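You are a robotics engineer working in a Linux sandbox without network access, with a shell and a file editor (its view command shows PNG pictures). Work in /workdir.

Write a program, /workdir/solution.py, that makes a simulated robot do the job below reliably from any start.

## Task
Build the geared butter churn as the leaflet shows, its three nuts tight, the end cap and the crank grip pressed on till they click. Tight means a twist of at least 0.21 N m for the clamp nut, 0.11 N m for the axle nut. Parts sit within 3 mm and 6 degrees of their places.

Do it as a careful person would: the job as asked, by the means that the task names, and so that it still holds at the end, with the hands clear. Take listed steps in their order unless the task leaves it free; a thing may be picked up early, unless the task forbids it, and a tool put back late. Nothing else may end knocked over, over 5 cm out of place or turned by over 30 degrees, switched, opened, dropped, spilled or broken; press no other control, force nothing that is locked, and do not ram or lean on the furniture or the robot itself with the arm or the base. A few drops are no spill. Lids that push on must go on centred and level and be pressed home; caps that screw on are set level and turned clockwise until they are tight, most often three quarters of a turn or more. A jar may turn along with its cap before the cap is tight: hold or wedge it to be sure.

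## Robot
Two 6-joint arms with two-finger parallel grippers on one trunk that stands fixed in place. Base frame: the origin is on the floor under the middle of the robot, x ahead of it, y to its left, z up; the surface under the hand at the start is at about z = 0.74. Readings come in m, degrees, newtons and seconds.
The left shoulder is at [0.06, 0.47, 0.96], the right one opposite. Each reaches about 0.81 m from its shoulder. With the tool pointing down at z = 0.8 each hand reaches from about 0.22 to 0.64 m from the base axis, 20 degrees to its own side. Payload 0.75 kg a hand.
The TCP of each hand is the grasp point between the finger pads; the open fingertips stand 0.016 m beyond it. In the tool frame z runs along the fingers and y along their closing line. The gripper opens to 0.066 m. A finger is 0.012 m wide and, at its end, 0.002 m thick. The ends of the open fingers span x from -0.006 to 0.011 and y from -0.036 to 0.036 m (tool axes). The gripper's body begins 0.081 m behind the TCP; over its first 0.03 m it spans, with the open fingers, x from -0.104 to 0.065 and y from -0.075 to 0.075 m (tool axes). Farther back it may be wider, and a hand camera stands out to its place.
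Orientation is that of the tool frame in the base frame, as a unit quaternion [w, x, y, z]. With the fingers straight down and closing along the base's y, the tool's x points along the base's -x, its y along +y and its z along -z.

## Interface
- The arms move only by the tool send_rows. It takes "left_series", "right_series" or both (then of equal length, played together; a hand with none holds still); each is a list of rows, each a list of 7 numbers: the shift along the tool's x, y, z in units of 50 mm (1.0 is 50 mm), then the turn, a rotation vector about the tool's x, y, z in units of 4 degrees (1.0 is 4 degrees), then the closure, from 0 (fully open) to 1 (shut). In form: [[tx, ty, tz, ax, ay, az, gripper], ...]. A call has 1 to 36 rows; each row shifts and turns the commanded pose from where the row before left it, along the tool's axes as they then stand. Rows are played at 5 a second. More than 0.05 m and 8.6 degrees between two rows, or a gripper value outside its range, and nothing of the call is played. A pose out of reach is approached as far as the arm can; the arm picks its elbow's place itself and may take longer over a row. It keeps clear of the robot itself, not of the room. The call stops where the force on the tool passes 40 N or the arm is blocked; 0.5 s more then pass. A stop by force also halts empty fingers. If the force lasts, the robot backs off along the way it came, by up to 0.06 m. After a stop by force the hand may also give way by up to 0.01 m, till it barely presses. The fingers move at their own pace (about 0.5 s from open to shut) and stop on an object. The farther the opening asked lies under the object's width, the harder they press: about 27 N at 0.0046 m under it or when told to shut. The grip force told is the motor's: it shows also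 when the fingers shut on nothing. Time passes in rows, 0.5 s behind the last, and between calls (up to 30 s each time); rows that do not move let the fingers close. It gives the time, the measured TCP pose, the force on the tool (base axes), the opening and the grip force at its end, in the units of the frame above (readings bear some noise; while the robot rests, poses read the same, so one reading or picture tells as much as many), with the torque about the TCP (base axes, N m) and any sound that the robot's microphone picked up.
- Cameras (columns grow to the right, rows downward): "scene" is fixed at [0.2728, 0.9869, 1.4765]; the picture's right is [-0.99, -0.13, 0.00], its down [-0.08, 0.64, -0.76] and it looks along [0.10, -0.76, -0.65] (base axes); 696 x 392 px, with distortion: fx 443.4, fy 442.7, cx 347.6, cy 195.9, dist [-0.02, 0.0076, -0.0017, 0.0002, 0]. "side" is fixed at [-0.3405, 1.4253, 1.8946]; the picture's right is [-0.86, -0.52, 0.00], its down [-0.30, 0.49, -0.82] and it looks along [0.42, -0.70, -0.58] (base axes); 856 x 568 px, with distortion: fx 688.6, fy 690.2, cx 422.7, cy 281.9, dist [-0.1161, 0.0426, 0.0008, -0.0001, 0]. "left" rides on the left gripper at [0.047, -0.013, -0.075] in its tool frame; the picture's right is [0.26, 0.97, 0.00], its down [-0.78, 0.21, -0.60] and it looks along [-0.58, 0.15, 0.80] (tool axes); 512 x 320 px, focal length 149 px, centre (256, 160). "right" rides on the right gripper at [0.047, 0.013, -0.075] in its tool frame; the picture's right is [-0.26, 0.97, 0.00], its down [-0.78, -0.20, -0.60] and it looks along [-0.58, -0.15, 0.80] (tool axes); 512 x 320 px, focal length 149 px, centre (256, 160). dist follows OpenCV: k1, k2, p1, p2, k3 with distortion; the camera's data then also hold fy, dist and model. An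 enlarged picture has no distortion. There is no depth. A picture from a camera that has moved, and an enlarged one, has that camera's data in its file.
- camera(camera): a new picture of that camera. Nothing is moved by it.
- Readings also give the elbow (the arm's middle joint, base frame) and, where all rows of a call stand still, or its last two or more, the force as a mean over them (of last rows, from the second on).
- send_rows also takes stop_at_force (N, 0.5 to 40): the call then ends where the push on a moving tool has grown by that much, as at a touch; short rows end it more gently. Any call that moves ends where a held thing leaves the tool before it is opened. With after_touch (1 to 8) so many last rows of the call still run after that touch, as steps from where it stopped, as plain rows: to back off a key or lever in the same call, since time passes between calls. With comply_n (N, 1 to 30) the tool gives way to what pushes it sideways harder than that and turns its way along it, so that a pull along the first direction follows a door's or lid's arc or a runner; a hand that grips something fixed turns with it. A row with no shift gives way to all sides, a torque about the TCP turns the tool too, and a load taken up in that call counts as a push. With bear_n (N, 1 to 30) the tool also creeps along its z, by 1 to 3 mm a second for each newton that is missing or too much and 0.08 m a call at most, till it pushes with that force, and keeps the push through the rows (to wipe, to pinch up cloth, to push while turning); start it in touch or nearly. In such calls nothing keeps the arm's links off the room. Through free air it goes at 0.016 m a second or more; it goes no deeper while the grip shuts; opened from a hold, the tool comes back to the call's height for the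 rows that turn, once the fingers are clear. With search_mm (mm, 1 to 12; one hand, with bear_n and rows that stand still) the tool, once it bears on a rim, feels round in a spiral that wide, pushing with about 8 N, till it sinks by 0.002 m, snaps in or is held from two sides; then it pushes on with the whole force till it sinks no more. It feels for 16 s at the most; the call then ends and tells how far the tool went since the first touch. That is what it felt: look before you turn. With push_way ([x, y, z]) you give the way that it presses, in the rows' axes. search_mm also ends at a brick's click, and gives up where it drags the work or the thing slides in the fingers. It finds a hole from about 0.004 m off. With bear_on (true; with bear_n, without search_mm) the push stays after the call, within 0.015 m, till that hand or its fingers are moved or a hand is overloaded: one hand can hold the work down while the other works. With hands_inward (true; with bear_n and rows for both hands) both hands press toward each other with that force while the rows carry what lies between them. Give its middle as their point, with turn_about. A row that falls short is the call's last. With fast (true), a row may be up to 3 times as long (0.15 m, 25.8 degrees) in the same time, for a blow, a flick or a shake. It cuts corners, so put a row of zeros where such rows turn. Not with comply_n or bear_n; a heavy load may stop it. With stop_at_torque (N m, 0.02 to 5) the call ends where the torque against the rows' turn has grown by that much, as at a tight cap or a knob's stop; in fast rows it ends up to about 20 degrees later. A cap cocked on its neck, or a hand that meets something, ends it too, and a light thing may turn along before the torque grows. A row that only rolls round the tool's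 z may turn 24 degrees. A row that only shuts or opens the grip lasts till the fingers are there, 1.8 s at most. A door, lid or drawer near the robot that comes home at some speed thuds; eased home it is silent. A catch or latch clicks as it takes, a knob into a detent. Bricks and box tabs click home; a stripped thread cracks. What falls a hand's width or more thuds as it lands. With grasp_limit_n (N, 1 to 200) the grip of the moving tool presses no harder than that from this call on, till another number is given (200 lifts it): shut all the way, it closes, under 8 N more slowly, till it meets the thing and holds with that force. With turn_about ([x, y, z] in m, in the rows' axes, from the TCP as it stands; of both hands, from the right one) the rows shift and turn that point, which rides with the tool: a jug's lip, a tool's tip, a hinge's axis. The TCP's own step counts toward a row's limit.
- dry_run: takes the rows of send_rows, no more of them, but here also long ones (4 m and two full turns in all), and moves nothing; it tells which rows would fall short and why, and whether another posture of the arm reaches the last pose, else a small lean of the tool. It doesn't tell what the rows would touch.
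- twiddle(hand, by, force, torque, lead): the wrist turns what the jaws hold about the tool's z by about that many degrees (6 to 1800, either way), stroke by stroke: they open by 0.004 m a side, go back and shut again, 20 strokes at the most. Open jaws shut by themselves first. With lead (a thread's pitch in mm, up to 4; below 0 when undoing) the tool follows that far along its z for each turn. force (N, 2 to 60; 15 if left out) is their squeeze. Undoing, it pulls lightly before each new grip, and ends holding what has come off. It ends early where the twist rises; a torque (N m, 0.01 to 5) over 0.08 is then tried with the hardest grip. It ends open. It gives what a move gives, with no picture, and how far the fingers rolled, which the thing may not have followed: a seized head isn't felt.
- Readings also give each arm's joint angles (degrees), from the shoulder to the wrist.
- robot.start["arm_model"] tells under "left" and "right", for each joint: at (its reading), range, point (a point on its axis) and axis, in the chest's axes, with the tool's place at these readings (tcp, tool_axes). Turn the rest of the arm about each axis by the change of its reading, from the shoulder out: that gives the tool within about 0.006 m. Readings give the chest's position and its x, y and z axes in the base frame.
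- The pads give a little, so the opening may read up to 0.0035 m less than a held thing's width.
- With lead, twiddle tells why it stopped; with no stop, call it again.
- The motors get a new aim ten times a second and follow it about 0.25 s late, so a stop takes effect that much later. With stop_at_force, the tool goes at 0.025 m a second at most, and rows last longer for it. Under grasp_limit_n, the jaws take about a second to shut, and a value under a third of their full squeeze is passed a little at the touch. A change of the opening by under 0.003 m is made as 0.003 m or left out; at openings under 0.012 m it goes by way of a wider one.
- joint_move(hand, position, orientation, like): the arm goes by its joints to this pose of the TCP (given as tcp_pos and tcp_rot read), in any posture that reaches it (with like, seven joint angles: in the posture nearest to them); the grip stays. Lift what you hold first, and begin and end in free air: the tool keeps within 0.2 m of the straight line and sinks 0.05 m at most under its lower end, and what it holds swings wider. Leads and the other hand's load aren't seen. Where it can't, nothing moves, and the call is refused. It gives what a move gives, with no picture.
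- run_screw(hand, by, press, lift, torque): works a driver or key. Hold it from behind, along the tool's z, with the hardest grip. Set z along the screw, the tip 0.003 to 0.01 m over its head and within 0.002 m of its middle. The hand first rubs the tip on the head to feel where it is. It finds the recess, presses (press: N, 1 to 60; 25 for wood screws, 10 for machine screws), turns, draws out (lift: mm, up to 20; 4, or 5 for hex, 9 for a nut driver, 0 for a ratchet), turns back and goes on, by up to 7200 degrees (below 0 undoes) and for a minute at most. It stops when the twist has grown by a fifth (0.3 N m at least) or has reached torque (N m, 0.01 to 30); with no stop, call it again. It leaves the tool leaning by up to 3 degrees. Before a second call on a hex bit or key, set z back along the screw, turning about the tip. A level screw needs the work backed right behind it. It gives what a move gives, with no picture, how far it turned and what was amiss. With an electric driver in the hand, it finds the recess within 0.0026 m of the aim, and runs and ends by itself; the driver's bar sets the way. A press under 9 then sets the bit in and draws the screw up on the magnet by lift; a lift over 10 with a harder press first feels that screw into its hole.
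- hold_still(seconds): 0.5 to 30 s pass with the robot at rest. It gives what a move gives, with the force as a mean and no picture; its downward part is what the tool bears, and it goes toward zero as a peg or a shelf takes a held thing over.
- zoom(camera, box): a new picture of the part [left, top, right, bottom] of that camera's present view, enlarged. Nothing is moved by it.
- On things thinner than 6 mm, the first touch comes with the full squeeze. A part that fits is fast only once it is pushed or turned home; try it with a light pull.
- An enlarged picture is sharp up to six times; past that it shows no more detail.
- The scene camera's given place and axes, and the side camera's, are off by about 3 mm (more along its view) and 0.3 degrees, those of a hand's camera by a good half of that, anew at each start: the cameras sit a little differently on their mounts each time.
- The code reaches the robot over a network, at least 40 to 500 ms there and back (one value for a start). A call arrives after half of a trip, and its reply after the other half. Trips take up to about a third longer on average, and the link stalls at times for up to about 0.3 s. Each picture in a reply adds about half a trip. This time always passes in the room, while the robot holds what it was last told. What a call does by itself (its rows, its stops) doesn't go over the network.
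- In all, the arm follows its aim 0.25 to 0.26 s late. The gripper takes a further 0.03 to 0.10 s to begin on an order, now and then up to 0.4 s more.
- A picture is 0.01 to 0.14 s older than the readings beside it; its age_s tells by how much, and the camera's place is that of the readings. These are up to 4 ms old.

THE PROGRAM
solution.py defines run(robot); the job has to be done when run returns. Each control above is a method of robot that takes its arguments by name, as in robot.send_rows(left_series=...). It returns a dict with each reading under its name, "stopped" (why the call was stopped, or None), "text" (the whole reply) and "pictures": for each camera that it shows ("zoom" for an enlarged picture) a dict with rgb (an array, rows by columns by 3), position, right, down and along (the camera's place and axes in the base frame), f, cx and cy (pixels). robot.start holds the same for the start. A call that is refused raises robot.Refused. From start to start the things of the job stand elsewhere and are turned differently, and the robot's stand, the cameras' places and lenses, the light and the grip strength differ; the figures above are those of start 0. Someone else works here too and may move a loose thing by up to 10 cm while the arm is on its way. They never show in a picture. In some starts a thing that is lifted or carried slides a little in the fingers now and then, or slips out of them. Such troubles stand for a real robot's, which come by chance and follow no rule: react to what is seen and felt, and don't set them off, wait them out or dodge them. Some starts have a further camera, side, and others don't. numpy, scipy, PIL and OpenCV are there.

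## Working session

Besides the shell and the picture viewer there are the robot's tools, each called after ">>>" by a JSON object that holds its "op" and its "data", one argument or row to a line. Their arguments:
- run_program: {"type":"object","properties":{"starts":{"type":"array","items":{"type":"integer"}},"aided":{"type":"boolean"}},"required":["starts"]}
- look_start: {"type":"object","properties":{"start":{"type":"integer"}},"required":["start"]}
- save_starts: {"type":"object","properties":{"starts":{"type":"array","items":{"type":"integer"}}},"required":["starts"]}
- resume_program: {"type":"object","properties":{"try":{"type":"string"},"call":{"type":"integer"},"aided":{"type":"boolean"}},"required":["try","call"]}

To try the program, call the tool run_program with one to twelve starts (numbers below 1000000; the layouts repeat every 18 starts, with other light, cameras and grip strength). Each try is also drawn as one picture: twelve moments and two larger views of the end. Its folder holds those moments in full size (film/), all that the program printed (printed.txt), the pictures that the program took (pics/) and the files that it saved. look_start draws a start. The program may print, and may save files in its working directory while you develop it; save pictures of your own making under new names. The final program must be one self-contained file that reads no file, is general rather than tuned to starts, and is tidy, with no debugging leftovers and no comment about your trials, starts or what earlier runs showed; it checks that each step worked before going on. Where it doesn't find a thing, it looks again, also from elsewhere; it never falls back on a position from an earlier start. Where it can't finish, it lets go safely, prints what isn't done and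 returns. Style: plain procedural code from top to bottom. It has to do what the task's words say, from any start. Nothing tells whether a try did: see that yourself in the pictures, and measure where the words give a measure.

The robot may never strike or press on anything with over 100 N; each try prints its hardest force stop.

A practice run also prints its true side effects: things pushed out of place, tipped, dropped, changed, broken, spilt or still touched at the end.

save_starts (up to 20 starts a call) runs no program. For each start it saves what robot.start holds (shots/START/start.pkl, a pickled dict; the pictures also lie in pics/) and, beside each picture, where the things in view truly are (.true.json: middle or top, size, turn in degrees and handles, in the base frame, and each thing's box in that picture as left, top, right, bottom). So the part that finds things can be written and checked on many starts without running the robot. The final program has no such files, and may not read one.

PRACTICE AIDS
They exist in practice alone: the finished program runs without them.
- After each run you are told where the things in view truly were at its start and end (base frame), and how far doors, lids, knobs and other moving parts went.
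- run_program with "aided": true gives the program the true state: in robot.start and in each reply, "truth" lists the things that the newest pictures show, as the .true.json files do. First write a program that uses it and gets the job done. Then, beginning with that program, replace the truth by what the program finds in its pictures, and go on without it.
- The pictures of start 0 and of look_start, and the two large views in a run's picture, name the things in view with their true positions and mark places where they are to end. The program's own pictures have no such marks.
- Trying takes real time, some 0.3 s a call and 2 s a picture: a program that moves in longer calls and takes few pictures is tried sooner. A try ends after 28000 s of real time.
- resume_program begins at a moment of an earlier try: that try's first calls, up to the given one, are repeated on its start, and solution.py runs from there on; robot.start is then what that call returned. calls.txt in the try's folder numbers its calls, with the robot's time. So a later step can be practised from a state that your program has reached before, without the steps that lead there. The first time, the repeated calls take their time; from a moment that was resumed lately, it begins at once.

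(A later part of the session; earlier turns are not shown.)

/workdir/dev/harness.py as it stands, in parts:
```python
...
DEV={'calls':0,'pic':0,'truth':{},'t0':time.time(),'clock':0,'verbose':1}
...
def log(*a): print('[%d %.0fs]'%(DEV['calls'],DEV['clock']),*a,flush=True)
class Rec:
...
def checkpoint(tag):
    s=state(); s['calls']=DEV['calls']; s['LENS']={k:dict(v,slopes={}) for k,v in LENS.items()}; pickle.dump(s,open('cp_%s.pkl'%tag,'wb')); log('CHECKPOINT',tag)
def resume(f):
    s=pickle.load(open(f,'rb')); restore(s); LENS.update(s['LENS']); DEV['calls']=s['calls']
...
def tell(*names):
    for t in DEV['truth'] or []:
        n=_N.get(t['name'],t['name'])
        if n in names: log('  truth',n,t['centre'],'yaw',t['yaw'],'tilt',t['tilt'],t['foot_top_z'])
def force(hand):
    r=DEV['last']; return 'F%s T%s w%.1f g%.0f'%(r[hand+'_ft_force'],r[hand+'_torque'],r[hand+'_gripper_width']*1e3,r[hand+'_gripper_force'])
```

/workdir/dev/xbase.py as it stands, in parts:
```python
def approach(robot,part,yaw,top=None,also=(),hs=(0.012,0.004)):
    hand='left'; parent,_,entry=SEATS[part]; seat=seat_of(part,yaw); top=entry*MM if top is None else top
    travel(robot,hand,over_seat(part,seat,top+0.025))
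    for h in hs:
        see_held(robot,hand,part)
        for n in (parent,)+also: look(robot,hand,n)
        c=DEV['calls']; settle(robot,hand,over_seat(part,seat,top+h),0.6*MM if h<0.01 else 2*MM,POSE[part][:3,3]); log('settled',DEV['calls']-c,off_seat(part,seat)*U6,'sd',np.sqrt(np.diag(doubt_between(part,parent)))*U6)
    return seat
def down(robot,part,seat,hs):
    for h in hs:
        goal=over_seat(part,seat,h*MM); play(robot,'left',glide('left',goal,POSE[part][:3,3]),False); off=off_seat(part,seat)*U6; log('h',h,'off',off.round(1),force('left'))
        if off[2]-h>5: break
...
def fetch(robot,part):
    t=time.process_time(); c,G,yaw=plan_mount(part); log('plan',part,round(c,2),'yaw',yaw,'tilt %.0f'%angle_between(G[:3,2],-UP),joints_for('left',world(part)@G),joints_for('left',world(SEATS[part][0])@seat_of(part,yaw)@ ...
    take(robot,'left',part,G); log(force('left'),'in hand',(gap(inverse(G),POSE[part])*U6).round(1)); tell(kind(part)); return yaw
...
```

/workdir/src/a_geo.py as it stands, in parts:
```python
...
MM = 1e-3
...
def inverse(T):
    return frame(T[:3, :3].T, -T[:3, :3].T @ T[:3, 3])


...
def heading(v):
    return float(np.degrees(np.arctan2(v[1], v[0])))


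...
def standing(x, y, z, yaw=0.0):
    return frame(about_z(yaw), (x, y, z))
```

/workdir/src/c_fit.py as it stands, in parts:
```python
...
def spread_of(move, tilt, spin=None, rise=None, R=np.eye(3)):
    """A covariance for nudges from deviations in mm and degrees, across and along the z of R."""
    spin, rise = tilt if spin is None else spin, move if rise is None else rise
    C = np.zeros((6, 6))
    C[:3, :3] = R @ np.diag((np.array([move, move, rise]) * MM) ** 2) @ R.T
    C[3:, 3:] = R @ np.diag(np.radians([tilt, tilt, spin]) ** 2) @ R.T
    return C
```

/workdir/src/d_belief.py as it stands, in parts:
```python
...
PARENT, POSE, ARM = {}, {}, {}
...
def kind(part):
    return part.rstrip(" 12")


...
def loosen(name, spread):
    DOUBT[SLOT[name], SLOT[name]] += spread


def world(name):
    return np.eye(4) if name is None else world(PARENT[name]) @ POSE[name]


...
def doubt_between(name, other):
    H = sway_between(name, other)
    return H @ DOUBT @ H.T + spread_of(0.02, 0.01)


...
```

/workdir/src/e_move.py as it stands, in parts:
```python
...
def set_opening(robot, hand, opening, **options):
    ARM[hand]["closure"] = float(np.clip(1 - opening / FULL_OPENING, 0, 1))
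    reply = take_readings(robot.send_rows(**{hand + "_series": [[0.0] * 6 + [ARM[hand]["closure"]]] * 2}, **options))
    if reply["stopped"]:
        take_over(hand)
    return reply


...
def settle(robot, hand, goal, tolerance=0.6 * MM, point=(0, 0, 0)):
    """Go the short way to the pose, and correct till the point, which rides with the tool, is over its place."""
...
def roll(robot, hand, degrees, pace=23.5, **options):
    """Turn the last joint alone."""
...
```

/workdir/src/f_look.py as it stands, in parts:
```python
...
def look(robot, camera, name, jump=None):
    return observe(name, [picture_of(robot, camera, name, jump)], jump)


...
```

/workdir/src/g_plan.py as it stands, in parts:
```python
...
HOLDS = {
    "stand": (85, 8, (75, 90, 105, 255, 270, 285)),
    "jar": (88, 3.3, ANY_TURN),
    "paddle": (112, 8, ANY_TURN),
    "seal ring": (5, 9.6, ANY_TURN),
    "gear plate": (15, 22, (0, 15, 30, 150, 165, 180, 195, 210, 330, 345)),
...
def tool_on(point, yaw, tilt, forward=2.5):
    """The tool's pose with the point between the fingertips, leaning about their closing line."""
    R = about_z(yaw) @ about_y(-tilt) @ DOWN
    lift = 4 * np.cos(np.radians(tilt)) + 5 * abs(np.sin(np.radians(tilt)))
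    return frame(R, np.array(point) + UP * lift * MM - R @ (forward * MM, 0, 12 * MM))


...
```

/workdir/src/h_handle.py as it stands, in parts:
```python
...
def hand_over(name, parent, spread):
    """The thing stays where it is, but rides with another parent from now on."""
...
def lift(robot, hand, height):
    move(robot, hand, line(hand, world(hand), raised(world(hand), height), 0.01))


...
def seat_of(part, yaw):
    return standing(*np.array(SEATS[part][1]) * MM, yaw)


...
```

View /workdir/start0/pics/000_scene.png

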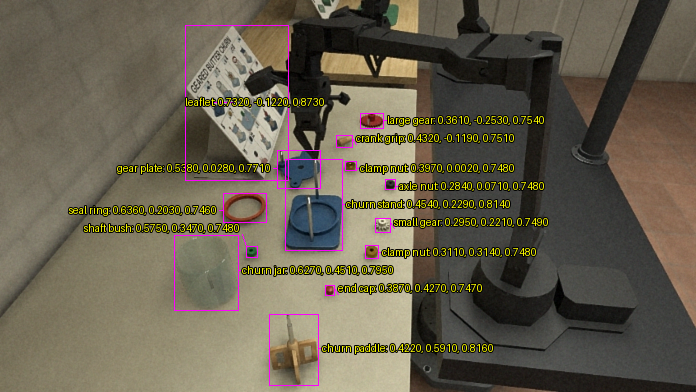

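```bash
cd /workdir; cat dev/x5.py dev/x3.py dev/x2.py dev/build.py dev/ov.py dev/layouts.py dev/plot.py dev/sf.py; ls runs; ls shots/0 shots/0/pics; cat shots/0/pics/000_scene.true.json | head -c 2500
```

```text
def approach(robot,part,yaw,top=None,also=(),hs=(0.012,0.004)):
    hand='left'; parent,_,entry=SEATS[part]; seat=seat_of(part,yaw); top=entry*MM if top is None else top
    travel(robot,hand,over_seat(part,seat,top+0.025))
    for h in hs:
        see_held(robot,hand,part)
        for n in (parent,)+also: look(robot,hand,n)
        c=DEV['calls']; settle(robot,hand,over_seat(part,seat,top+h),0.6*MM if h<0.01 else 2*MM,POSE[part][:3,3]); log('settled',DEV['calls']-c,off_seat(part,seat)*U6,'sd',np.sqrt(np.diag(doubt_between(part,parent)))*U6)
    return seat
def down(robot,part,seat,hs):
    for h in hs:
        goal=over_seat(part,seat,h*MM); play(robot,'left',glide('left',goal,POSE[part][:3,3]),False); off=off_seat(part,seat)*U6; log('h',h,'off',off.round(1),force('left'))
        if off[2]-h>5: break
def start_up(robot):
    robot=Rec(robot); begin(robot.start); priors(robot); DEV['keep']=1; hand='left'
    park(robot,'right')
    c=world('stand')[:3,3]; S=ARM[hand]['shoulder'][:3,3]; az=heading(c-S); p=S+unit((c-S)*(1,1,0))*min(norm((c-S)[:2])-0.04,0.52); p[2]=1.03
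    travel(robot,hand,frame(about_z(az)@about_y(-15)@DOWN,p)); calibrate_camera(robot,hand); log(POSE['left camera'][:3,3]*1e3)
    for n in ('stand','stand','seal ring','gear plate','bush'): look(robot,hand,n)
    return robot
def fetch(robot,part):
    t=time.process_time(); c,G,yaw=plan_mount(part); log('plan',part,round(c,2),'yaw',yaw,'tilt %.0f'%angle_between(G[:3,2],-UP),joints_for('left',world(part)@G),joints_for('left',world(SEATS[part][0])@seat_of(part,yaw)@G),'%.1fs'%(time.process_time()-t))
    take(robot,'left',part,G); log(force('left'),'in hand',(gap(inverse(G),POSE[part])*U6).round(1)); tell(kind(part)); return yaw
def let(robot,part,seat):
    release(robot,'left',part); put(part,SEATS[part][0],seat,spread_of(1,0.5,5,1)); look(robot,'left',part,spread_of(3,3)); log('seated',gap(seat,POSE[part])*U6); tell(kind(part),SEATS[part][0]); checkpoint(part.replace(' ',''))
def run(robot):
    robot=Rec(robot); resume('/workdir/runs/021_start0/cp_gearplate.pkl'); DEV['keep']=1
    put('gear plate','stand',seat_of('gear plate',0),spread_of(0.7,0.3,0.5,0.5)); loosen('left shoulder',spread_of(2,0.2,rise=4)); loosen('left flange',np.eye(6)*np.radians(0.4)**2)
    lift(robot,'left',0.04)
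    part=min(('clamp nut 1','clamp nut 2'),key=lambda n:-world(n)[1,3])
    yaw=fetch(robot,part); seat=approach(robot,part,yaw,None,('gear plate',),(0.012,0.003)); checkpoint('overnut'); down(robot,part,seat,(12,10,8,6,4,2,0)); checkpoint('nutdown')
def approach(robot,part,yaw,top=None,also=(),hs=(0.012,0.004)):
    hand='left'; parent,_,entry=SEATS[part]; seat=seat_of(part,yaw); top=entry*MM if top is None else top
    travel(robot,hand,over_seat(part,seat,top+0.025))
    for h in hs:
        see_held(robot,hand,part)
        for n in (parent,)+also: look(robot,hand,n)
        c=DEV['calls']; settle(robot,hand,over_seat(part,seat,top+h),0.6*MM if h<0.01 else 2*MM,POSE[part][:3,3]); log('settled',DEV['calls']-c,off_seat(part,seat)*U6,'sd',np.sqrt(np.diag(doubt_between(part,parent)))*U6)
    return seat
def down(robot,part,seat,hs):
    for h in hs:
        goal=over_seat(part,seat,h*MM); play(robot,'left',glide('left',goal,POSE[part][:3,3]),False); off=off_seat(part,seat)*U6; log('h',h,'off',off.round(1),force('left'))
        if off[2]-h>5: break
def start_up(robot):
    robot=Rec(robot); begin(robot.start); priors(robot); DEV['keep']=1; hand='left'
    park(robot,'right')
    c=world('stand')[:3,3]; S=ARM[hand]['shoulder'][:3,3]; az=heading(c-S); p=S+unit((c-S)*(1,1,0))*min(norm((c-S)[:2])-0.04,0.52); p[2]=1.03
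    travel(robot,hand,frame(about_z(az)@about_y(-15)@DOWN,p)); calibrate_camera(robot,hand); log(POSE['left camera'][:3,3]*1e3)
    for n in ('stand','stand','seal ring','gear plate','bush'): look(robot,hand,n)
    return robot
def fetch(robot,part):
    t=time.process_time(); c,G,yaw=plan_mount(part); log('plan',part,round(c,2),'yaw',yaw,'tilt %.0f'%angle_between(G[:3,2],-UP),joints_for('left',world(part)@G),joints_for('left',world(SEATS[part][0])@seat_of(part,yaw)@G),'%.1fs'%(time.process_time()-t))
    take(robot,'left',part,G); log(force('left'),'in hand',(gap(inverse(G),POSE[part])*U6).round(1)); tell(kind(part)); return yaw
def let(robot,part,seat):
    release(robot,'left',part); put(part,SEATS[part][0],seat,spread_of(1,0.5,5,1)); look(robot,'left',part,spread_of(3,3)); log('seated',gap(seat,POSE[part])*U6); tell(kind(part),SEATS[part][0]); checkpoint(part.replace(' ',''))
def run(robot):
    robot=start_up(robot)
    yaw=fetch(robot,'jar'); seat=approach(robot,'jar',yaw); down(robot,'jar',seat,(9,3,0,-2,-4)); let(robot,'jar',seat)
    yaw=fetch(robot,'paddle'); seat=approach(robot,'paddle',yaw,0.105,('stand',)); settle(robot,'left',over_seat('paddle',seat,0.044),point=POSE['paddle'][:3,3]); down(robot,'paddle',seat,(36,20,4,0,-2,-4)); let(robot,'paddle',seat)
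    yaw=fetch(robot,'seal ring'); seat=approach(robot,'seal ring',yaw,0.045,('stand',),(0.012,-0.02,-0.033)); down(robot,'seal ring',seat,(8,4,0,-2,-4)); let(robot,'seal ring',seat)
    yaw=fetch(robot,'gear plate'); seat=approach(robot,'gear plate',yaw,0.043,('paddle',),(0.012,0.004,-0.02)); down(robot,'gear plate',seat,(19,16,12,6,0,-2,-4)); let(robot,'gear plate',seat)
def run(robot):
    robot=Rec(robot); resume('/workdir/runs/013_start14/cp_before.pkl'); hand='left'
    T=world('stand'); S=ARM[hand]['shoulder'][:3,3]
    rod=max(carry(T,[(ROD*MM,0,0.06),(-ROD*MM,0,0.06)]),key=lambda p:p[1])
    G=inverse(T)@tool_on(rod,0,30)@shift(z=0.012)
    log(joints_for(hand,T@G),tightness(hand,T@G,0.03,obstacles(['stand'])))
    set_opening(robot,hand,0.04); travel(robot,hand,raised(T@G,0.11)); look(robot,hand,'stand')
    for h in (0.05,0.02,0): settle(robot,hand,raised(world('stand')@G,h),0.001,2)
    set_opening(robot,hand,0); log(force(hand)); tell('stand'); checkpoint('gripped')
    H0=world(hand); rod=carry(H0,(0,0,0))
    for k in range(1,12):
        H0=frame(about_z(4)@H0[:3,:3],H0[:3,3]+H0[:3,1]*(1,1,0)*0.012)
        r=play(robot,hand,[joints_for(hand,H0)],False); log(k,force(hand),'lag',(gap(world(hand),H0)*U6).round(1))
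        if r['stopped']: break
        if k%3==0: robot.camera(camera='scene'); tell('stand')
    play(robot,hand,[ARM[hand]['joints']],False); log(force(hand))
    set_opening(robot,hand,0.04); move(robot,hand,line(hand,world(hand),raised(world(hand),0.15)))
import glob,sys
src=''.join(open(f).read() for f in sorted(glob.glob('/workdir/src/[a-z]*_*.py')))
if len(sys.argv)>1: src+='\n\n'+open('/workdir/dev/harness.py').read()+'\n'+open(sys.argv[1]).read()
compile(src,'solution.py','exec'); open('/workdir/solution.py','w').write(src); print(len(src.splitlines()),'lines')
import sys; sys.path.insert(0,'/workdir/dev')
import os,glob,numpy as np
from PIL import Image
from lib0 import sheet
d=glob.glob('/workdir/runs/%s*'%sys.argv[1])[0]
ims=[np.array(Image.open('%s/o%03d.jpg'%(d,int(k))).resize((512,320))) for k in sys.argv[2:]]
if os.path.exists('/tmp/a.png'): os.remove('/tmp/a.png')
sheet(ims,'/tmp/a.png',3 if len(ims)>4 else 2)
from vt import *
def layout(s):
    T={}
    for f in glob.glob(f'/workdir/shots/{s}/pics/*.true.json'):
        d=json.load(open(f)); L=d if isinstance(d,list) else d.get('things',d)
        for t in L: T[t['name'],tuple(t['centre'])]=t
    return list(T.values())
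if __name__=='__main__':
    ims=[]; COL={BLUE:(60,100,200),STEEL:(90,90,90),GLASS:(150,220,200),WOOD:(200,150,80),ORANGE:(240,110,40),BRASS:(170,130,0),GREEN:(0,180,60),WHITE:(255,255,255),RED:(220,0,0),BLACK:(0,0,0)}
    for s in range(18):
        im=np.full((215,380,3),205,np.uint8); k=280; px=lambda p:np.c_[(0.72-p[:,1])*k,(0.92-p[:,0])*k].astype(np.int32)
        for sh in lib0.SH.values():
            for r in (0.5,0.6): cv2.circle(im,tuple(int(v) for v in px(sh[None])[0]),int(r*k),(160,160,160),1)
        for t in layout(s):
            if nm(t) in SHAPES:
                sh=placed(SHAPES[nm(t)],truth_pose(t))
                if nm(t)=='jar': cv2.circle(im,tuple(int(v) for v in px(np.array([t['centre']]))[0]),int(.05*k),COL[GLASS],-1)
                for tri in sh['tris']: cv2.fillConvexPoly(im,px(tri),COL[sh['colour'][0]])
            else:
                if s<2: print(t)
                c=np.array([(1,1,0),(-1,1,0),(-1,-1,0),(1,-1,0)])*t['size']/2@about_z(t['yaw']).T+t['centre']; cv2.polylines(im,[px(c)],True,(120,0,120))
        ims.append(label(im,str(s))); im[-1]=0; im[:,-1]=0
    sheet(ims,'/tmp/a.png',4)
import numpy as np, cv2
def plot(series,size=(500,360),title=''):
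    im=np.full((size[1],size[0],3),255,np.uint8)
    al=np.vstack([np.c_[x,y] for x,y in series]); lo=al.min(0); hi=al.max(0); hi=np.maximum(hi,lo+1e-9)
    f=lambda x,y:np.c_[45+(np.array(x)-lo[0])/(hi[0]-lo[0])*(size[0]-55),size[1]-25-(np.array(y)-lo[1])/(hi[1]-lo[1])*(size[1]-45)].astype(np.int32)
    for t in np.linspace(0,1,5):
        v=lo+(hi-lo)*t; p=f([v[0]],[v[1]])[0]
        cv2.line(im,(45,p[1]),(size[0],p[1]),(220,220,220)); cv2.line(im,(p[0],0),(p[0],size[1]-25),(220,220,220))
        cv2.putText(im,'%.3g'%v[1],(0,p[1]),0,0.4,(0,0,0)); cv2.putText(im,'%.3g'%v[0],(p[0]-20,size[1]-8),0,0.4,(0,0,0))
    cols=[(200,0,0),(0,140,0),(0,0,220),(200,120,0),(160,0,160),(0,150,150)]
    for k,(x,y) in enumerate(series):
        P=f(x,y); cv2.polylines(im,[P],False,cols[k%6],1,cv2.LINE_AA)
        for p in P: cv2.circle(im,tuple(int(v) for v in p),2,cols[k%6],-1)
    cv2.putText(im,title,(50,14),0,0.5,(0,0,0)); return im
from vt import *
import os
def restore(s):
    for k in ('PARENT','POSE','ARM'): globals()[k].clear(); globals()[k].update(s[k])
    DOUBT[:]=s['DOUBT']
def shots_of(name,runs,every=1):
    out=[]
    for r in runs:
        for f in sorted(glob.glob('/workdir/runs/%s*/o*.pkl'%r)):
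            d=pk(f)
            if kind(d['name'])==name:
                restore(d['state']); p=dict(d['pics'][0],slopes={}); out.append(dict(pic=p,pose=d['pose'],cover=cover_for(d['name'],p['camera']),f=f[14:17]+f[-8:-4]))
    return out[::every]
def shapefit(make,P,sig,shots,its=5,spread=spread_of(3,1)):
    P=dict(P); P0=dict(P); keys=[k for k in P if sig.get(k,0)>0]; n=len(keys)
    for it in range(its):
        S=make(P); dS=[]
        for k in keys:
            S2=make(dict(P,**{k:P[k]+0.01})); assert len(S2['edges'])==len(S['edges']),k; dS.append((S2['edges'][:,:2]-S['edges'][:,:2])/0.01)
        A=np.diag([1/sig[k]**2 for k in keys]); b=A@np.array([P0[k]-P[k] for k in keys]); ms=[]
        for s in shots:
            f=refine(S,s['pose'],[s['pic']],spread,s['pose'],s['cover'],(4,3,2,2) if it<2 else (2,1.5))
            s['match']=f['match']
            if f['match']<0.3: continue
            s['pose']=f['pose']; v=s['marks']=f['views'][0]; ms.append(f['match']); reach=6 if it<2 else 3 if it<its-1 else 2
            uv,nr,off,plain=nearest_edges(v,s['pose'],reach); J=rates(v,s['pose'],nr); E=S['edges'][v['edge']]
            t=(np.linalg.norm(v['points']-E[:,0],axis=1)/np.linalg.norm(E[:,1]-E[:,0],axis=1))[:,None]
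            K=np.array([((d[v['edge'],0]*(1-t)+d[v['edge'],1]*t)@s['pose'][:3,:3].T*J[:,:3]).sum(1) for d in dS]).T
            w=v['weight']*plain/(1+(off/(0.6*reach))**2)**2*min(v['spacing']/12,1)/0.25
            Hp=np.linalg.inv(J.T@(J*w[:,None])+np.linalg.inv(spread)); C=K.T@(J*w[:,None])
            A=A+K.T@(K*w[:,None])-C@Hp@C.T; b=b+K.T@(w*off)-C@Hp@J.T@(w*off)
        x=np.linalg.solve(A,b); sd=np.sqrt(np.diag(np.linalg.inv(A)))
        for k,v in zip(keys,x): P[k]+=v
        print(it,len(ms),'match %.3f'%np.mean(ms))
    print(' '.join('%s=%.2f(%.2f)'%(k,P[k],e) for k,e in zip(keys,sd))); return P
def view(shots,scale=1.5,cols=2):
    if os.path.exists('/tmp/a.png'): os.remove('/tmp/a.png')
    sheet([label(cv2.resize(draw(s['pic'],s.get('marks'),s['pose'],scale*512/s['pic']['rgb'].shape[1]),(int(512*scale),int(320*scale))),'%s %.2f'%(s['f'],s.get('match',0))) for s in shots],'/tmp/a.png',cols)
def old_shots(name,S,dz=0):
    out=[]; key={v:k for k,v in NAME.items()}.get(name,name).replace(' ','_')
    for f in sorted(glob.glob('/workdir/runs/00[45]*/*%s*.pkl'%key)):
        p=pk(f); pic=as_picture(p); L=[t for t in p['truth'] if nm(t)==name]
        if not L: continue
        t=min(L,key=lambda t:norm(project(pic,np.array(t['centre']))[0]-(pic['rgb'].shape[1]/2,pic['rgb'].shape[0]/2)))
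        r=fit(S,shift(z=dz)@truth_pose(t),[pic],spread_of(10,1.5,2))
        if r['match']>0.4: out.append(dict(pic=pic,pose=r['pose'],cover=None,f=f[14:17]+f.split('/')[-1][:5]))
    return out
002_start8
003_start0
004_start11
004_start4
004_start8
005_start4
006_start3
007_start3
008_start3
009_start4
010_start4
011_start3
011_start4
011_start6
012_start14
013_start14
014_start14
015_start14
016_start14
017_start0
018_start0
019_start0
020_start0
021_start0
022_start0
023_start0
024_start0
shots/0:
pics
start.pkl

shots/0/pics:
000_left.json
000_left.png
000_left.true.json
000_right.json
000_right.png
000_right.true.json
000_scene.json
000_scene.png
000_scene.true.json
000_side.json
000_side.png
000_side.true.json
{"time_s": 0.0, "things": [{"name": "churn stand", "centre": [0.454, 0.229, 0.814], "size": [0.18, 0.124, 0.147], "yaw": -85.0, "tilt": 0, "foot_top_z": [0.74, 0.887], "box": [285, 159, 342, 250]}, {"name": "churn jar", "centre": [0.627, 0.451, 0.795], "size": [0.1, 0.1, 0.11], "yaw": 114.0, "tilt": 0, "foot_top_z": [0.74, 0.85], "box": [174, 235, 238, 310]}, {"name": "churn paddle", "centre": [0.422, 0.591, 0.816], "size": [0.08, 0.08, 0.151], "yaw": 21.0, "tilt": 0, "foot_top_z": [0.74, 0.891], "box": [269, 314, 318, 385]}, {"name": "seal ring", "centre": [0.636, 0.203, 0.746], "size": [0.104, 0.104, 0.012], "yaw": -142.0, "tilt": 0, "foot_top_z": [0.74, 0.752], "box": [223, 193, 266, 222]}, {"name": "gear plate", "centre": [0.538, 0.028, 0.771], "size": [0.172, 0.12, 0.063], "yaw": -90.0, "tilt": 0, "foot_top_z": [0.74, 0.803], "box": [277, 150, 320, 188]}, {"name": "shaft bush", "centre": [0.575, 0.347, 0.748], "size": [0.024, 0.023, 0.016], "yaw": 125.0, "tilt": 0, "foot_top_z": [0.74, 0.756], "box": [246, 246, 257, 257]}, {"name": "small gear", "centre":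 [0.295, 0.221, 0.749], "size": [0.035, 0.035, 0.018], "yaw": -172.0, "tilt": 0, "foot_top_z": [0.74, 0.758], "box": [375, 218, 390, 232]}, {"name": "large gear", "centre": [0.361, -0.253, 0.754], "size": [0.075, 0.075, 0.028], "yaw": -15.0, "tilt": 0, "foot_top_z": [0.74, 0.768], "box": [360, 113, 383, 128]}, {"name": "clamp nut", "centre": [0.311, 0.314, 0.748], "size": [0.028, 0.027, 0.016], "yaw": -61.0, "tilt": 0, "foot_top_z": [0.74, 0.756], "box": [365, 245, 378, 258]}, {"name": "clamp nut", "centre": [0.397, 0.002, 0.748], "size": [0.028, 0.027, 0.016], "yaw": 97.0, "tilt": 0, "foot_top_z": [0.74, 0.756], "box": [345, 161, 356, 170]}, {"name": "axle nut", "centre": [0.284, 0.071, 0.748], "size": [0.025, 0.024, 0.016], "yaw": 123.0, "tilt": 0, "foot_top_z": [0.74, 0.756], "box": [385, 179, 395, 189]}, {"name": "end cap", "centre": [0.387, 0.427, 0.747], "size": [0.016, 0.016, 0.015], "yaw": -54.0, "tilt": 0, "foot_top_z": [0.74, 0.755], "box": [325, 285, 334, 295]}, {"name": "crank grip", "centre": [0.432, -0.119, 0.751], "size": [0.023, 0.023, 0.048], "yaw": -132.0, "tilt": 87, "foot_top_z": [0.738, 0.764], "box": [336, 135, 352, 147]}, {"name": "leaflet", "centre": [0.732, -0.122, 0.873], "size": [0.42, 0.193, 0.265], "yaw": -86.0, "tilt": 0, "foot_top_z": [0.74, 1.005], "box": [185, 25, 288, 180]}]}
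```

```bash
cd /workdir; ls runs/024_start0 | head -50 | tr '\n' ' '; tail -32 runs/024_start0/printed.txt; python3 dev/ov.py 024 1 5 8 9; cat dev/vt.py | head -40
```

```text
calls.txt cp_snug.pkl film film.png o001.jpg o001.pkl o002.jpg o002.pkl o003.jpg o003.pkl o004.jpg o004.pkl o005.jpg o005.pkl o006.jpg o006.pkl o007.jpg o007.pkl o008.jpg o008.pkl o009.jpg o009.pkl pics printed.txt solution.py [220 244s]  o3 left clamp nut 1 m0.53 n2010 z5.2 d [ 0.5 -0.7 -0.9 -0.1 -0.  -1.1] s1
[220 244s] nut [ 0.1   0.22  6.36 -0.22 -0.34 -0.59] [ 1.31  0.63 21.25]
[222 247s] F[3.4, -2.7, 4.5] T[0.1, 0.17, -0.03] w26.6 g8
[223 252s] rolled 298 total 1041 F[2.3, -2.8, 2.7] T[0.19, 0.1, 0.05] w26.2 g8 149.29666765135534
[226 256s]  o4 left clamp nut 1 m0.54 n2005 z5.2 d [ 0.3 -0.5 -1.3 -0.  -0.1 -0.3] s1
[226 256s] nut [ 0.12  0.18  5.36 -0.21 -0.36 -0.85] [-0.19  1.06 21.33]
[232 263s] F[2.8, -0.6, -0.9] T[0.05, 0.16, -0.03] w27.2 g8
[233 267s] rolled 299 total 1340 F[3.9, -2.2, -0.5] T[0.1, 0.1, 0.06] w26.2 g8 149.37068263862446
[236 272s]  o5 left clamp nut 1 m0.54 n2011 z5.1 d [ 0.2 -0.1 -1.5  0.1  0.   0.2] s1
[236 272s] nut [ 0.13  0.18  4.26 -0.19 -0.35 -0.69] [ 0.35 -0.98 20.02]
[241 278s] F[0.0, -0.2, 0.1] T[0.07, -0.11, -0.02] w27.2 g8
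[242 283s] rolled 298 total 1639 F[4.6, -3.0, -0.6] T[0.01, 0.02, 0.1] w26.9 g8 149.21179295244096
[245 287s]  o6 left clamp nut 1 m0.54 n2008 z5.2 d [ 0.2 -0.3 -1.5 -0.1  0.1 -0.3] s1
[245 287s] nut [ 0.14  0.16  3.16 -0.2  -0.33 -0.99] [ 2.18 -0.99 21.87]
[251 294s] F[-5.4, 4.0, -0.1] T[-0.09, -0.1, 0.11] w27.5 g8
[252 298s] rolled 299 total 1937 F[-0.5, -0.4, -0.6] T[0.06, -0.06, 0.06] w27.5 g8 149.88732467512804
[255 302s]  o7 left clamp nut 1 m0.56 n2006 z5.3 d [-0.2  0.2 -1.5 -0.1  0.1 -0.6] s1
[255 302s] nut [ 0.13  0.18  2.03 -0.24 -0.31 -1.54] [-0.18 -0.71 22.97]
[259 307s] F[2.2, -0.1, 0.4] T[0.15, -0.08, -0.01] w27.5 g8
[260 312s] rolled 298 total 2236 F[3.7, -1.9, 0.1] T[0.08, 0.12, 0.07] w27.5 g8 149.25044313992655
[263 316s]  o8 left clamp nut 1 m0.56 n2008 z5.2 d [ 0.2 -0.2 -1.2 -0.  -0.   0.5] s1
[263 316s] nut [ 0.14  0.17  1.15 -0.26 -0.31 -1.02] [ 0.08 -0.62 20.37]
[266 320s] F[3.0, -1.2, 1.0] T[0.02, 0.22, 0.0] w26.2 g8
[267 325s] rolled 298 total 2533 F[1.3, -0.6, -0.7] T[0.05, 0.1, 0.18] w26.2 g8 149.32112654878546
[270 330s]  o9 left clamp nut 1 m0.56 n1987 z5.4 d [ 0.5 -0.4 -1.4  0.  -0.1  0.2] s1
[270 330s] nut [ 0.17  0.14  0.08 -0.24 -0.35 -0.83] [-1.53  0.83 23.87]
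[272 333s] F[-5.0, 4.8, 1.3] T[-0.09, -0.11, 0.14] w26.9 g8
[273 335s] send_rows {'stopped': 'stopped in row 7 (left hand): the torque grew by the amount asked; the commanded pose is now the measured one', 'stopped in row 7 (left hand)': 'the torque grew by the amount asked; the commanded pose is now the measured one'}
[273 335s] rolled 145 total 2678 F[-2.9, 1.4, -0.5] T[-0.02, -0.1, -0.1] w24.3 g9 -4.800383790605935
[273 335s]   truth clamp nut [0.461, 0.157, 0.88] yaw -83.0 tilt 0 [0.872, 0.889]
[273 335s]   truth clamp nut [0.397, 0.002, 0.748] yaw 97.0 tilt 0 [0.74, 0.756]
[273 335s] CHECKPOINT snug
import sys,glob,pickle,json
sys.path.insert(0,'/workdir/dev')
import numpy as np, cv2
np.set_printoptions(suppress=True,linewidth=200,precision=3)
from lib0 import sheet,load,rect
import lib0
for _f in sorted(glob.glob('/workdir/src/[a-z]_*.py')):
    if 'zz' not in _f: exec(compile(open(_f).read(),_f,'exec'))
def draw(pic,marks,pose,scale=1.5,gain=1.3,im=None,col=(0,255,255)):
    if im is None: im=cv2.resize(np.clip(pic['rgb']*float(gain),0,255).astype(np.uint8),None,fx=scale,fy=scale,interpolation=cv2.INTER_CUBIC)
    if marks:
        uv,n=on_picture(marks,pose)
        for (u,v),r in zip((uv+0.5)*scale-0.5,marks['weight']>0.6):
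            x,y=int(round(u)),int(round(v))
            if 0<=y<im.shape[0] and 0<=x<im.shape[1]: im[y,x]=col if r else (255,0,255)
    return im
def label(im,s):
    cv2.putText(im,s,(3,13),0,0.45,(0,0,0),3); cv2.putText(im,s,(3,13),0,0.45,(255,255,255),1); return im
def tr(p,n,near=None):
    L=[t for t in p['truth'] if t['name']==n]
    return min(L,key=lambda t:0 if near is None else norm(np.array(t['centre'])[:2]-near[:2]))
NAME={'churn stand':'stand','churn jar':'jar','churn paddle':'paddle','shaft bush':'bush'}
def nm(t): return NAME.get(t['name'],t['name'])
def truth_pose(t):
    c=np.array(t['centre']); R=about_z(t['yaw'])
    if t['name']=='crank grip' and t['tilt']>45:
        R=R@about_y(-87); return frame(R,c-R[:,2]*0.024)
    c[2]=t['foot_top_z'][0]
    if t['name']=='gear plate': c-=R[:,1]*0.0105
    return frame(R,c)
def pk(f): return pickle.load(open(f,'rb'))
U6=np.array([1e3,1e3,1e3,57.3,57.3,57.3])
def truth_poses(truth):
    out={}; k=0
    for t in truth:
        n=nm(t)
        if n=='clamp nut': k+=1; n+=' %d'%k
        if n in PARTS: out[n]=truth_pose(t)
    return out
```

View /tmp/a.png

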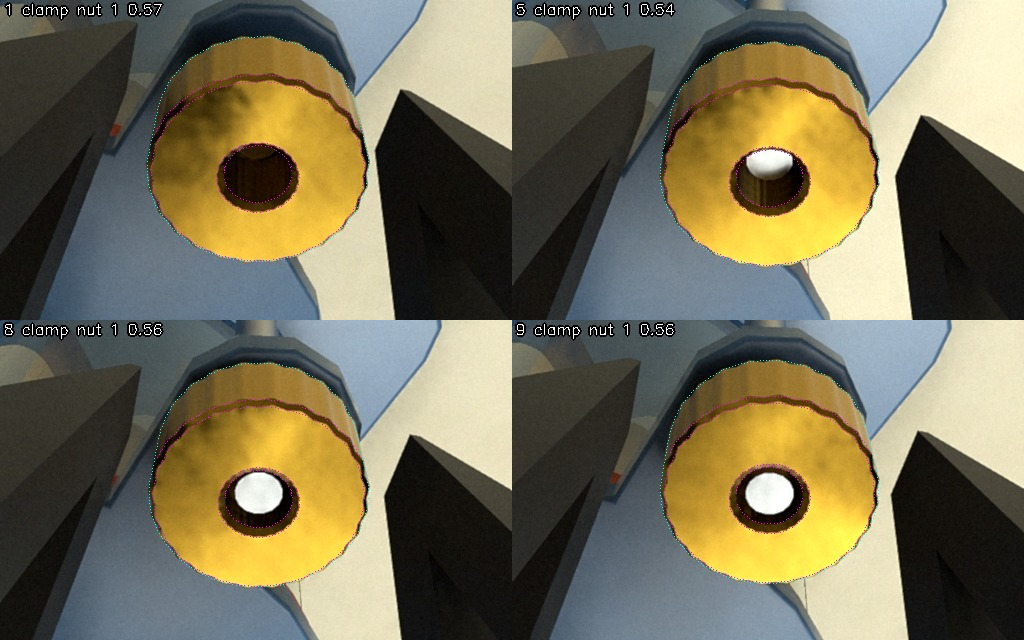

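```bash
cd /workdir; cat > dev/x7.py <<'EOF'
def regrip(robot,part,squeeze,start=-150):
    hand='left'
    set_opening(robot,hand,(HOLDS[kind(part)][1]+9)*MM); roll(robot,hand,start-ARM[hand]['joints'][5])
    loosen(part,spread_of(0.1,0.1,1,1.5)); look(robot,hand,part); look(robot,hand,'gear plate')
    N=world(PARENT[part])@standing(*POSE[part][:3,3]); yaw=heading(-(inverse(N)@world(hand))[:3,0])
    settle(robot,hand,N@tool_on((0,0,0.0025),yaw,0,1.0),0.8*MM); set_opening(robot,hand,0,grasp_limit_n=squeeze)
    h=(inverse(world('gear plate'))@world(part))[2,3]/MM-12.6
    log(part,'over plate %.2f'%h,'sd %.2f'%(1e3*doubt_between(part,'gear plate')[2,2]**.5),'nut in hand',(inverse(world(hand))@world(part))[:3,3]*1e3,force(hand)); return h
def rundown(robot,part,goal):
    hand='left'; a=ARM[hand]['joints'][5]; r=roll(robot,hand,150-a,stop_at_torque=0.12)
    for k in range(12):
        h=regrip(robot,part,12); d=min(300,(h-goal)/1.25*360)
        if d<60: break
        r=roll(robot,hand,d,stop_at_torque=0.12); log('rolled',d,force(hand))
        if r['stopped']: break
    tell('clamp nut','gear plate')
def run(robot):
    robot=Rec(robot); resume('/workdir/runs/022_start0/cp_nutdown.pkl'); DEV['keep']=1; DEV['verbose']=0; part='clamp nut 1'; seat=seat_of(part,60); hand='left'
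    down(robot,part,seat,(5,)); hand_over(part,'stand',spread_of(0.3,0.3,3,0.5))
    rundown(robot,part,0.6); set_opening(robot,hand,0.04,grasp_limit_n=200); lift(robot,hand,0.04); checkpoint('nut1')
    part='clamp nut 2'
    yaw=fetch(robot,part); seat=approach(robot,part,yaw,None,('gear plate',),(0.012,0.003)); down(robot,part,seat,(12,8,5)); hand_over(part,'stand',spread_of(0.3,0.3,3,0.5))
    rundown(robot,part,0.6); checkpoint('nut2')
EOF
cat dev/xbase.py dev/x7.py > /tmp/x.py; python3 dev/build.py /tmp/x.py
```

```text
1237 lines
```

>>> {"op": "resume_program", "data": {
  "try": "022_start0",
  "call": 202,
  "aided": true
}}

```text
start 0: the program ran to its end; ended at 513 s after 201 calls; force stops 0; side effects: churn nut1 is still touched; picture: runs/025_start0/film.png
truly, at the start (base frame, m): churn stand middle [0.454, 0.229, 0.814], turned -85.0 degrees; churn jar middle [0.627, 0.451, 0.795], turned 114.0 degrees; churn paddle middle [0.422, 0.591, 0.816], turned 21.0 degrees; seal ring middle [0.636, 0.203, 0.746], turned -142.0 degrees; gear plate middle [0.538, 0.028, 0.771], turned -90.0 degrees; shaft bush middle [0.575, 0.347, 0.748], turned 125.0 degrees; small gear middle [0.295, 0.221, 0.749], turned -172.0 degrees; large gear middle [0.361, -0.253, 0.754], turned -15.0 degrees; clamp nut middle [0.311, 0.314, 0.748], turned -61.0 degrees; clamp nut middle [0.397, 0.002, 0.748], turned 97.0 degrees; axle nut middle [0.284, 0.071, 0.748], turned 123.0 degrees; end cap middle [0.387, 0.427, 0.747], turned -54.0 degrees; crank grip middle [0.432, -0.119, 0.751], turned -132.0 degrees; leaflet middle [0.732, -0.122, 0.873], turned -86.0 degrees
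truly, at the end (base frame, m): churn stand middle [0.454, 0.229, 0.814], turned -85.0 degrees; churn jar middle [0.455, 0.23, 0.809], turned 92.0 degrees; churn paddle middle [0.455, 0.23, 0.836], turned -31.0 degrees; seal ring middle [0.455, 0.229, 0.866], turned -143.0 degrees; gear plate middle [0.462, 0.228, 0.897], turned -85.0 degrees; shaft bush middle [0.575, 0.347, 0.748], turned 125.0 degrees; small gear middle [0.295, 0.221, 0.749], turned -172.0 degrees; large gear middle [0.361, -0.253, 0.754], turned -15.0 degrees; clamp nut middle [0.461, 0.158, 0.881], turned -63.0 degrees; clamp nut middle [0.449, 0.301, 0.894], turned 72.0 degrees; axle nut middle [0.284, 0.071, 0.748], turned 123.0 degrees; end cap middle [0.387, 0.427, 0.747], turned -54.0 degrees; crank grip middle [0.432, -0.119, 0.751], turned -132.0 degrees
.07] w27.5 g10
[324 390s] clamp nut 2 over plate 13.43 sd 2.24 nut in hand [ 1.11  0.93 19.13] F[-2.1, -0.2, -0.5] T[-0.04, 0.09, 0.0] w26.2 g10
[325 394s] rolled 300 F[2.7, -1.5, 1.1] T[0.09, 0.08, 0.08] w26.2 g10
[331 401s] clamp nut 2 over plate 13.40 sd 2.69 nut in hand [ 1.92 -0.02 19.7 ] F[0.2, -0.8, -1.2] T[0.05, -0.14, 0.07] w27.5 g10
[332 404s] rolled 300 F[1.7, -1.2, -0.5] T[-0.01, 0.09, 0.07] w27.5 g11
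[339 413s] clamp nut 2 over plate 13.34 sd 3.08 nut in hand [ 1.47  0.44 18.45] F[1.3, -0.7, 0.2] T[0.1, 0.01, -0.01] w27.5 g10
[340 417s] rolled 300 F[-1.0, 0.7, -0.4] T[-0.06, -0.15, 0.09] w26.2 g11
[346 424s] clamp nut 2 over plate 13.29 sd 3.43 nut in hand [ 1.26  0.53 18.87] F[1.6, -1.3, 0.8] T[0.12, 0.12, 0.09] w26.6 g10
[347 428s] rolled 300 F[2.0, -1.5, 0.2] T[-0.04, 0.02, 0.08] w26.2 g10
[353 435s] clamp nut 2 over plate 13.24 sd 3.74 nut in hand [ 0.54 -0.41 20.22] F[-0.3, -0.4, 0.3] T[-0.06, -0.09, 0.01] w27.5 g10
[354 438s] rolled 300 F[1.0, -0.8, 0.2] T[-0.01, -0.1, 0.06] w27.2 g10
[363 449s] clamp nut 2 over plate 13.19 sd 4.03 nut in hand [ 0.99  0.15 21.05] F[-2.2, 0.9, 0.5] T[-0.04, 0.06, 0.05] w27.5 g10
[364 452s] rolled 300 F[-0.5, -0.7, -0.4] T[-0.08, -0.08, 0.07] w27.2 g10
[373 463s] clamp nut 2 over plate 13.16 sd 4.30 nut in hand [ 1.51 -0.07 19.24] F[-3.6, 1.3, 0.4] T[0.0, -0.07, 0.03] w26.6 g10
[374 466s] rolled 300 F[0.2, 0.5, -0.1] T[-0.03, -0.06, 0.12] w26.2 g11
[380 473s] clamp nut 2 over plate 13.14 sd 4.55 nut in hand [ 1.02 -0.17 18.63] F[-5.0, 2.6, -0.4] T[-0.04, -0.06, -0.04] w27.2 g10
[381 478s] rolled 300 F[-3.5, 1.1, 2.2] T[0.0, -0.05, 0.04] w27.2 g10
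[388 486s] clamp nut 2 over plate 13.12 sd 4.79 nut in hand [ 0.89 -0.43 18.25] F[-2.6, 1.2, -0.1] T[0.01, 0.02, -0.06] w27.5 g11
[389 492s] rolled 300 F[-1.7, 0.3, -0.3] T[0.02, -0.09, 0.09] w27.5 g10
[395 499s] clamp nut 2 over plate 13.09 sd 5.02 nut in hand [ 0.55  0.2  18.8 ] F[6.5, -1.8, -0.3] T[0.03, 0.0, -0.08] w26.2 g10
[396 502s] rolled 300 F[1.6, -1.6, 0.2] T[-0.05, -0.06, 0.08] w26.2 g10
[402 510s] clamp nut 2 over plate 13.06 sd 5.24 nut in hand [ 0.54 -0.11 17.39] F[-2.1, 0.7, 0.6] T[0.02, -0.15, 0.0] w27.2 g11
[403 513s] rolled 300 F[0.5, -0.2, 2.1] T[0.07, 0.12, 0.05] w27.2 g9
[403 513s]   truth gear plate [0.462, 0.228, 0.897] yaw -85.0 tilt 5 [0.857, 0.936]
[403 513s]   truth clamp nut [0.461, 0.158, 0.881] yaw -63.0 tilt 0 [0.873, 0.889]
[403 513s]   truth clamp nut [0.449, 0.301, 0.894] yaw 72.0 tilt 5 [0.885, 0.903]
[403 513s] CHECKPOINT nut2
```

```bash
cd /workdir; head -48 runs/025_start0/printed.txt | cut -c1-200
```

```text
[203 211s] h 5 off [-0.1  0.4  8.   0.1 -0.1  0.2] F[2.1, -1.0, 6.9] T[0.17, 0.2, -0.06] w26.9 g28
[210 221s] clamp nut 1 over plate 8.92 sd 0.43 nut in hand [ 1.45 -0.18 17.93] F[-1.5, 3.0, -0.1] T[-0.04, -0.06, -0.03] w26.6 g9
[211 226s] rolled 300 F[-4.8, 4.3, 0.9] T[-0.02, 0.06, 0.15] w26.2 g10
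[219 235s] clamp nut 1 over plate 8.11 sd 0.41 nut in hand [ 1.13 -0.31 19.48] F[1.1, -0.7, 0.5] T[-0.15, -0.09, 0.0] w27.2 g11
[220 240s] rolled 300 F[-0.1, 0.0, 0.5] T[-0.19, 0.02, 0.14] w26.2 g11
[226 247s] clamp nut 1 over plate 7.15 sd 0.41 nut in hand [ 1.43 -0.28 20.2 ] F[4.0, -2.4, 0.1] T[-0.08, 0.2, 0.08] w27.2 g10
[227 250s] rolled 300 F[3.5, -3.0, -0.3] T[-0.12, -0.15, 0.09] w26.2 g10
[237 262s] clamp nut 1 over plate 6.51 sd 0.39 nut in hand [ 1.6  -0.24 16.66] F[3.4, -2.9, 1.8] T[0.13, 0.02, -0.07] w27.2 g10
[238 267s] rolled 300 F[1.9, -1.6, 0.5] T[0.12, 0.06, 0.11] w26.2 g10
[246 276s] clamp nut 1 over plate 5.18 sd 0.39 nut in hand [ 0.35 -0.26 17.76] F[1.6, -2.9, 1.2] T[-0.03, 0.21, 0.03] w27.2 g10
[247 281s] rolled 300 F[1.2, -3.4, 0.5] T[-0.05, 0.07, 0.07] w27.2 g10
[253 289s] clamp nut 1 over plate 4.63 sd 0.38 nut in hand [ 0.28 -0.08 17.66] F[-1.5, -0.3, -0.3] T[-0.11, -0.06, 0.02] w27.5 g10
[254 293s] rolled 300 F[-0.5, -0.8, -0.4] T[0.03, 0.02, 0.12] w27.5 g10
[260 300s] clamp nut 1 over plate 3.31 sd 0.37 nut in hand [ 1.61  0.17 19.56] F[-4.0, 2.9, 0.5] T[-0.06, -0.21, 0.01] w26.2 g10
[261 306s] rolled 300 F[5.5, -4.8, 1.9] T[0.11, 0.19, 0.12] w26.2 g10
[271 317s] clamp nut 1 over plate 1.81 sd 0.39 nut in hand [-0.47 -0.28 17.1 ] F[-1.9, 0.2, 2.1] T[-0.13, 0.03, -0.03] w26.9 g10
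[272 322s] rolled 300 F[-2.9, 1.2, 0.5] T[-0.09, -0.03, 0.17] w26.2 g10
[282 333s] clamp nut 1 over plate 1.08 sd 0.89 nut in hand [ 1.01 -0.23 16.82] F[4.0, -2.5, -0.1] T[0.03, 0.17, -0.06] w27.2 g10
[283 336s] send_rows {'stopped': 'stopped in row 6 (left hand): the torque grew by the amount asked; the commanded pose is now the measured one', 'stopped in row 6 (left hand)': 'the torque grew by th
[283 336s] rolled 139.22643155049803 F[-4.1, 2.9, -0.4] T[0.0, -0.12, -0.24] w24.3 g10
[283 336s]   truth gear plate [0.461, 0.228, 0.896] yaw -84.0 tilt 5 [0.858, 0.935]
[283 336s]   truth clamp nut [0.461, 0.158, 0.881] yaw -64.0 tilt 0 [0.873, 0.889]
[283 336s]   truth clamp nut [0.397, 0.002, 0.748] yaw 97.0 tilt 0 [0.74, 0.756]
[285 339s] CHECKPOINT nut1
[285 339s] plan clamp nut 2 0.35 yaw 220 tilt 0 [-53.49  60.01  48.75  -2.25  70.28   1.58] [-22.76  18.13  98.07  -2.23  63.01  -5.97] 0.0s
[296 352s] F[0.5, -0.7, -5.0] T[-0.08, -0.07, 0.01] w26.2 g27 in hand [ 0.5  0.2 -0.6 -0.5  0.7 -1. ]
[296 352s]   truth clamp nut [0.461, 0.158, 0.881] yaw -63.0 tilt 0 [0.873, 0.889]
[296 352s]   truth clamp nut [0.396, 0.003, 0.759] yaw 95.0 tilt 1 [0.751, 0.767]
[301 360s] settled 1 [-1.41 -0.37 24.84 -0.27 -0.17  0.12] sd [0.67 0.55 0.54 0.3  0.29 1.28]
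[305 361s] settled 1 [ 0.01 -0.49 17.36 -0.12  0.14  0.29] sd [0.53 0.42 0.35 0.25 0.24 1.05]
[306 362s] h 12 off [ 1.  -0.9 13.4 -0.2 -0.2 -0.1] F[-2.0, 0.9, 2.8] T[0.02, -0.12, 0.08] w26.2 g26
[307 363s] h 8 off [ 1.4 -1.  13.2 -0.2 -0.2 -0.3] F[-3.2, 0.7, 7.2] T[-0.01, 0.15, -0.02] w25.9 g28
[314 374s] clamp nut 2 over plate 13.51 sd 1.66 nut in hand [ 0.95  0.22 20.88] F[0.6, 0.4, 0.1] T[-0.08, -0.07, -0.01] w27.5 g11
[315 380s] rolled 300 F[1.7, -1.3, 0.0] T[-0.09, 0.01, 0.07] w27.5 g10
[324 390s] clamp nut 2 over plate 13.43 sd 2.24 nut in hand [ 1.11  0.93 19.13] F[-2.1, -0.2, -0.5] T[-0.04, 0.09, 0.0] w26.2 g10
[325 394s] rolled 300 F[2.7, -1.5, 1.1] T[0.09, 0.08, 0.08] w26.2 g10
[331 401s] clamp nut 2 over plate 13.40 sd 2.69 nut in hand [ 1.92 -0.02 19.7 ] F[0.2, -0.8, -1.2] T[0.05, -0.14, 0.07] w27.5 g10
[332 404s] rolled 300 F[1.7, -1.2, -0.5] T[-0.01, 0.09, 0.07] w27.5 g11
[339 413s] clamp nut 2 over plate 13.34 sd 3.08 nut in hand [ 1.47  0.44 18.45] F[1.3, -0.7, 0.2] T[0.1, 0.01, -0.01] w27.5 g10
[340 417s] rolled 300 F[-1.0, 0.7, -0.4] T[-0.06, -0.15, 0.09] w26.2 g11
[346 424s] clamp nut 2 over plate 13.29 sd 3.43 nut in hand [ 1.26  0.53 18.87] F[1.6, -1.3, 0.8] T[0.12, 0.12, 0.09] w26.6 g10
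[347 428s] rolled 300 F[2.0, -1.5, 0.2] T[-0.04, 0.02, 0.08] w26.2 g10
[353 435s] clamp nut 2 over plate 13.24 sd 3.74 nut in hand [ 0.54 -0.41 20.22] F[-0.3, -0.4, 0.3] T[-0.06, -0.09, 0.01] w27.5 g10
[354 438s] rolled 300 F[1.0, -0.8, 0.2] T[-0.01, -0.1, 0.06] w27.2 g10
[363 449s] clamp nut 2 over plate 13.19 sd 4.03 nut in hand [ 0.99  0.15 21.05] F[-2.2, 0.9, 0.5] T[-0.04, 0.06, 0.05] w27.5 g10
[364 452s] rolled 300 F[-0.5, -0.7, -0.4] T[-0.08, -0.08, 0.07] w27.2 g10
[373 463s] clamp nut 2 over plate 13.16 sd 4.30 nut in hand [ 1.51 -0.07 19.24] F[-3.6, 1.3, 0.4] T[0.0, -0.07, 0.03] w26.6 g10
[374 466s] rolled 300 F[0.2, 0.5, -0.1] T[-0.03, -0.06, 0.12] w26.2 g11
```

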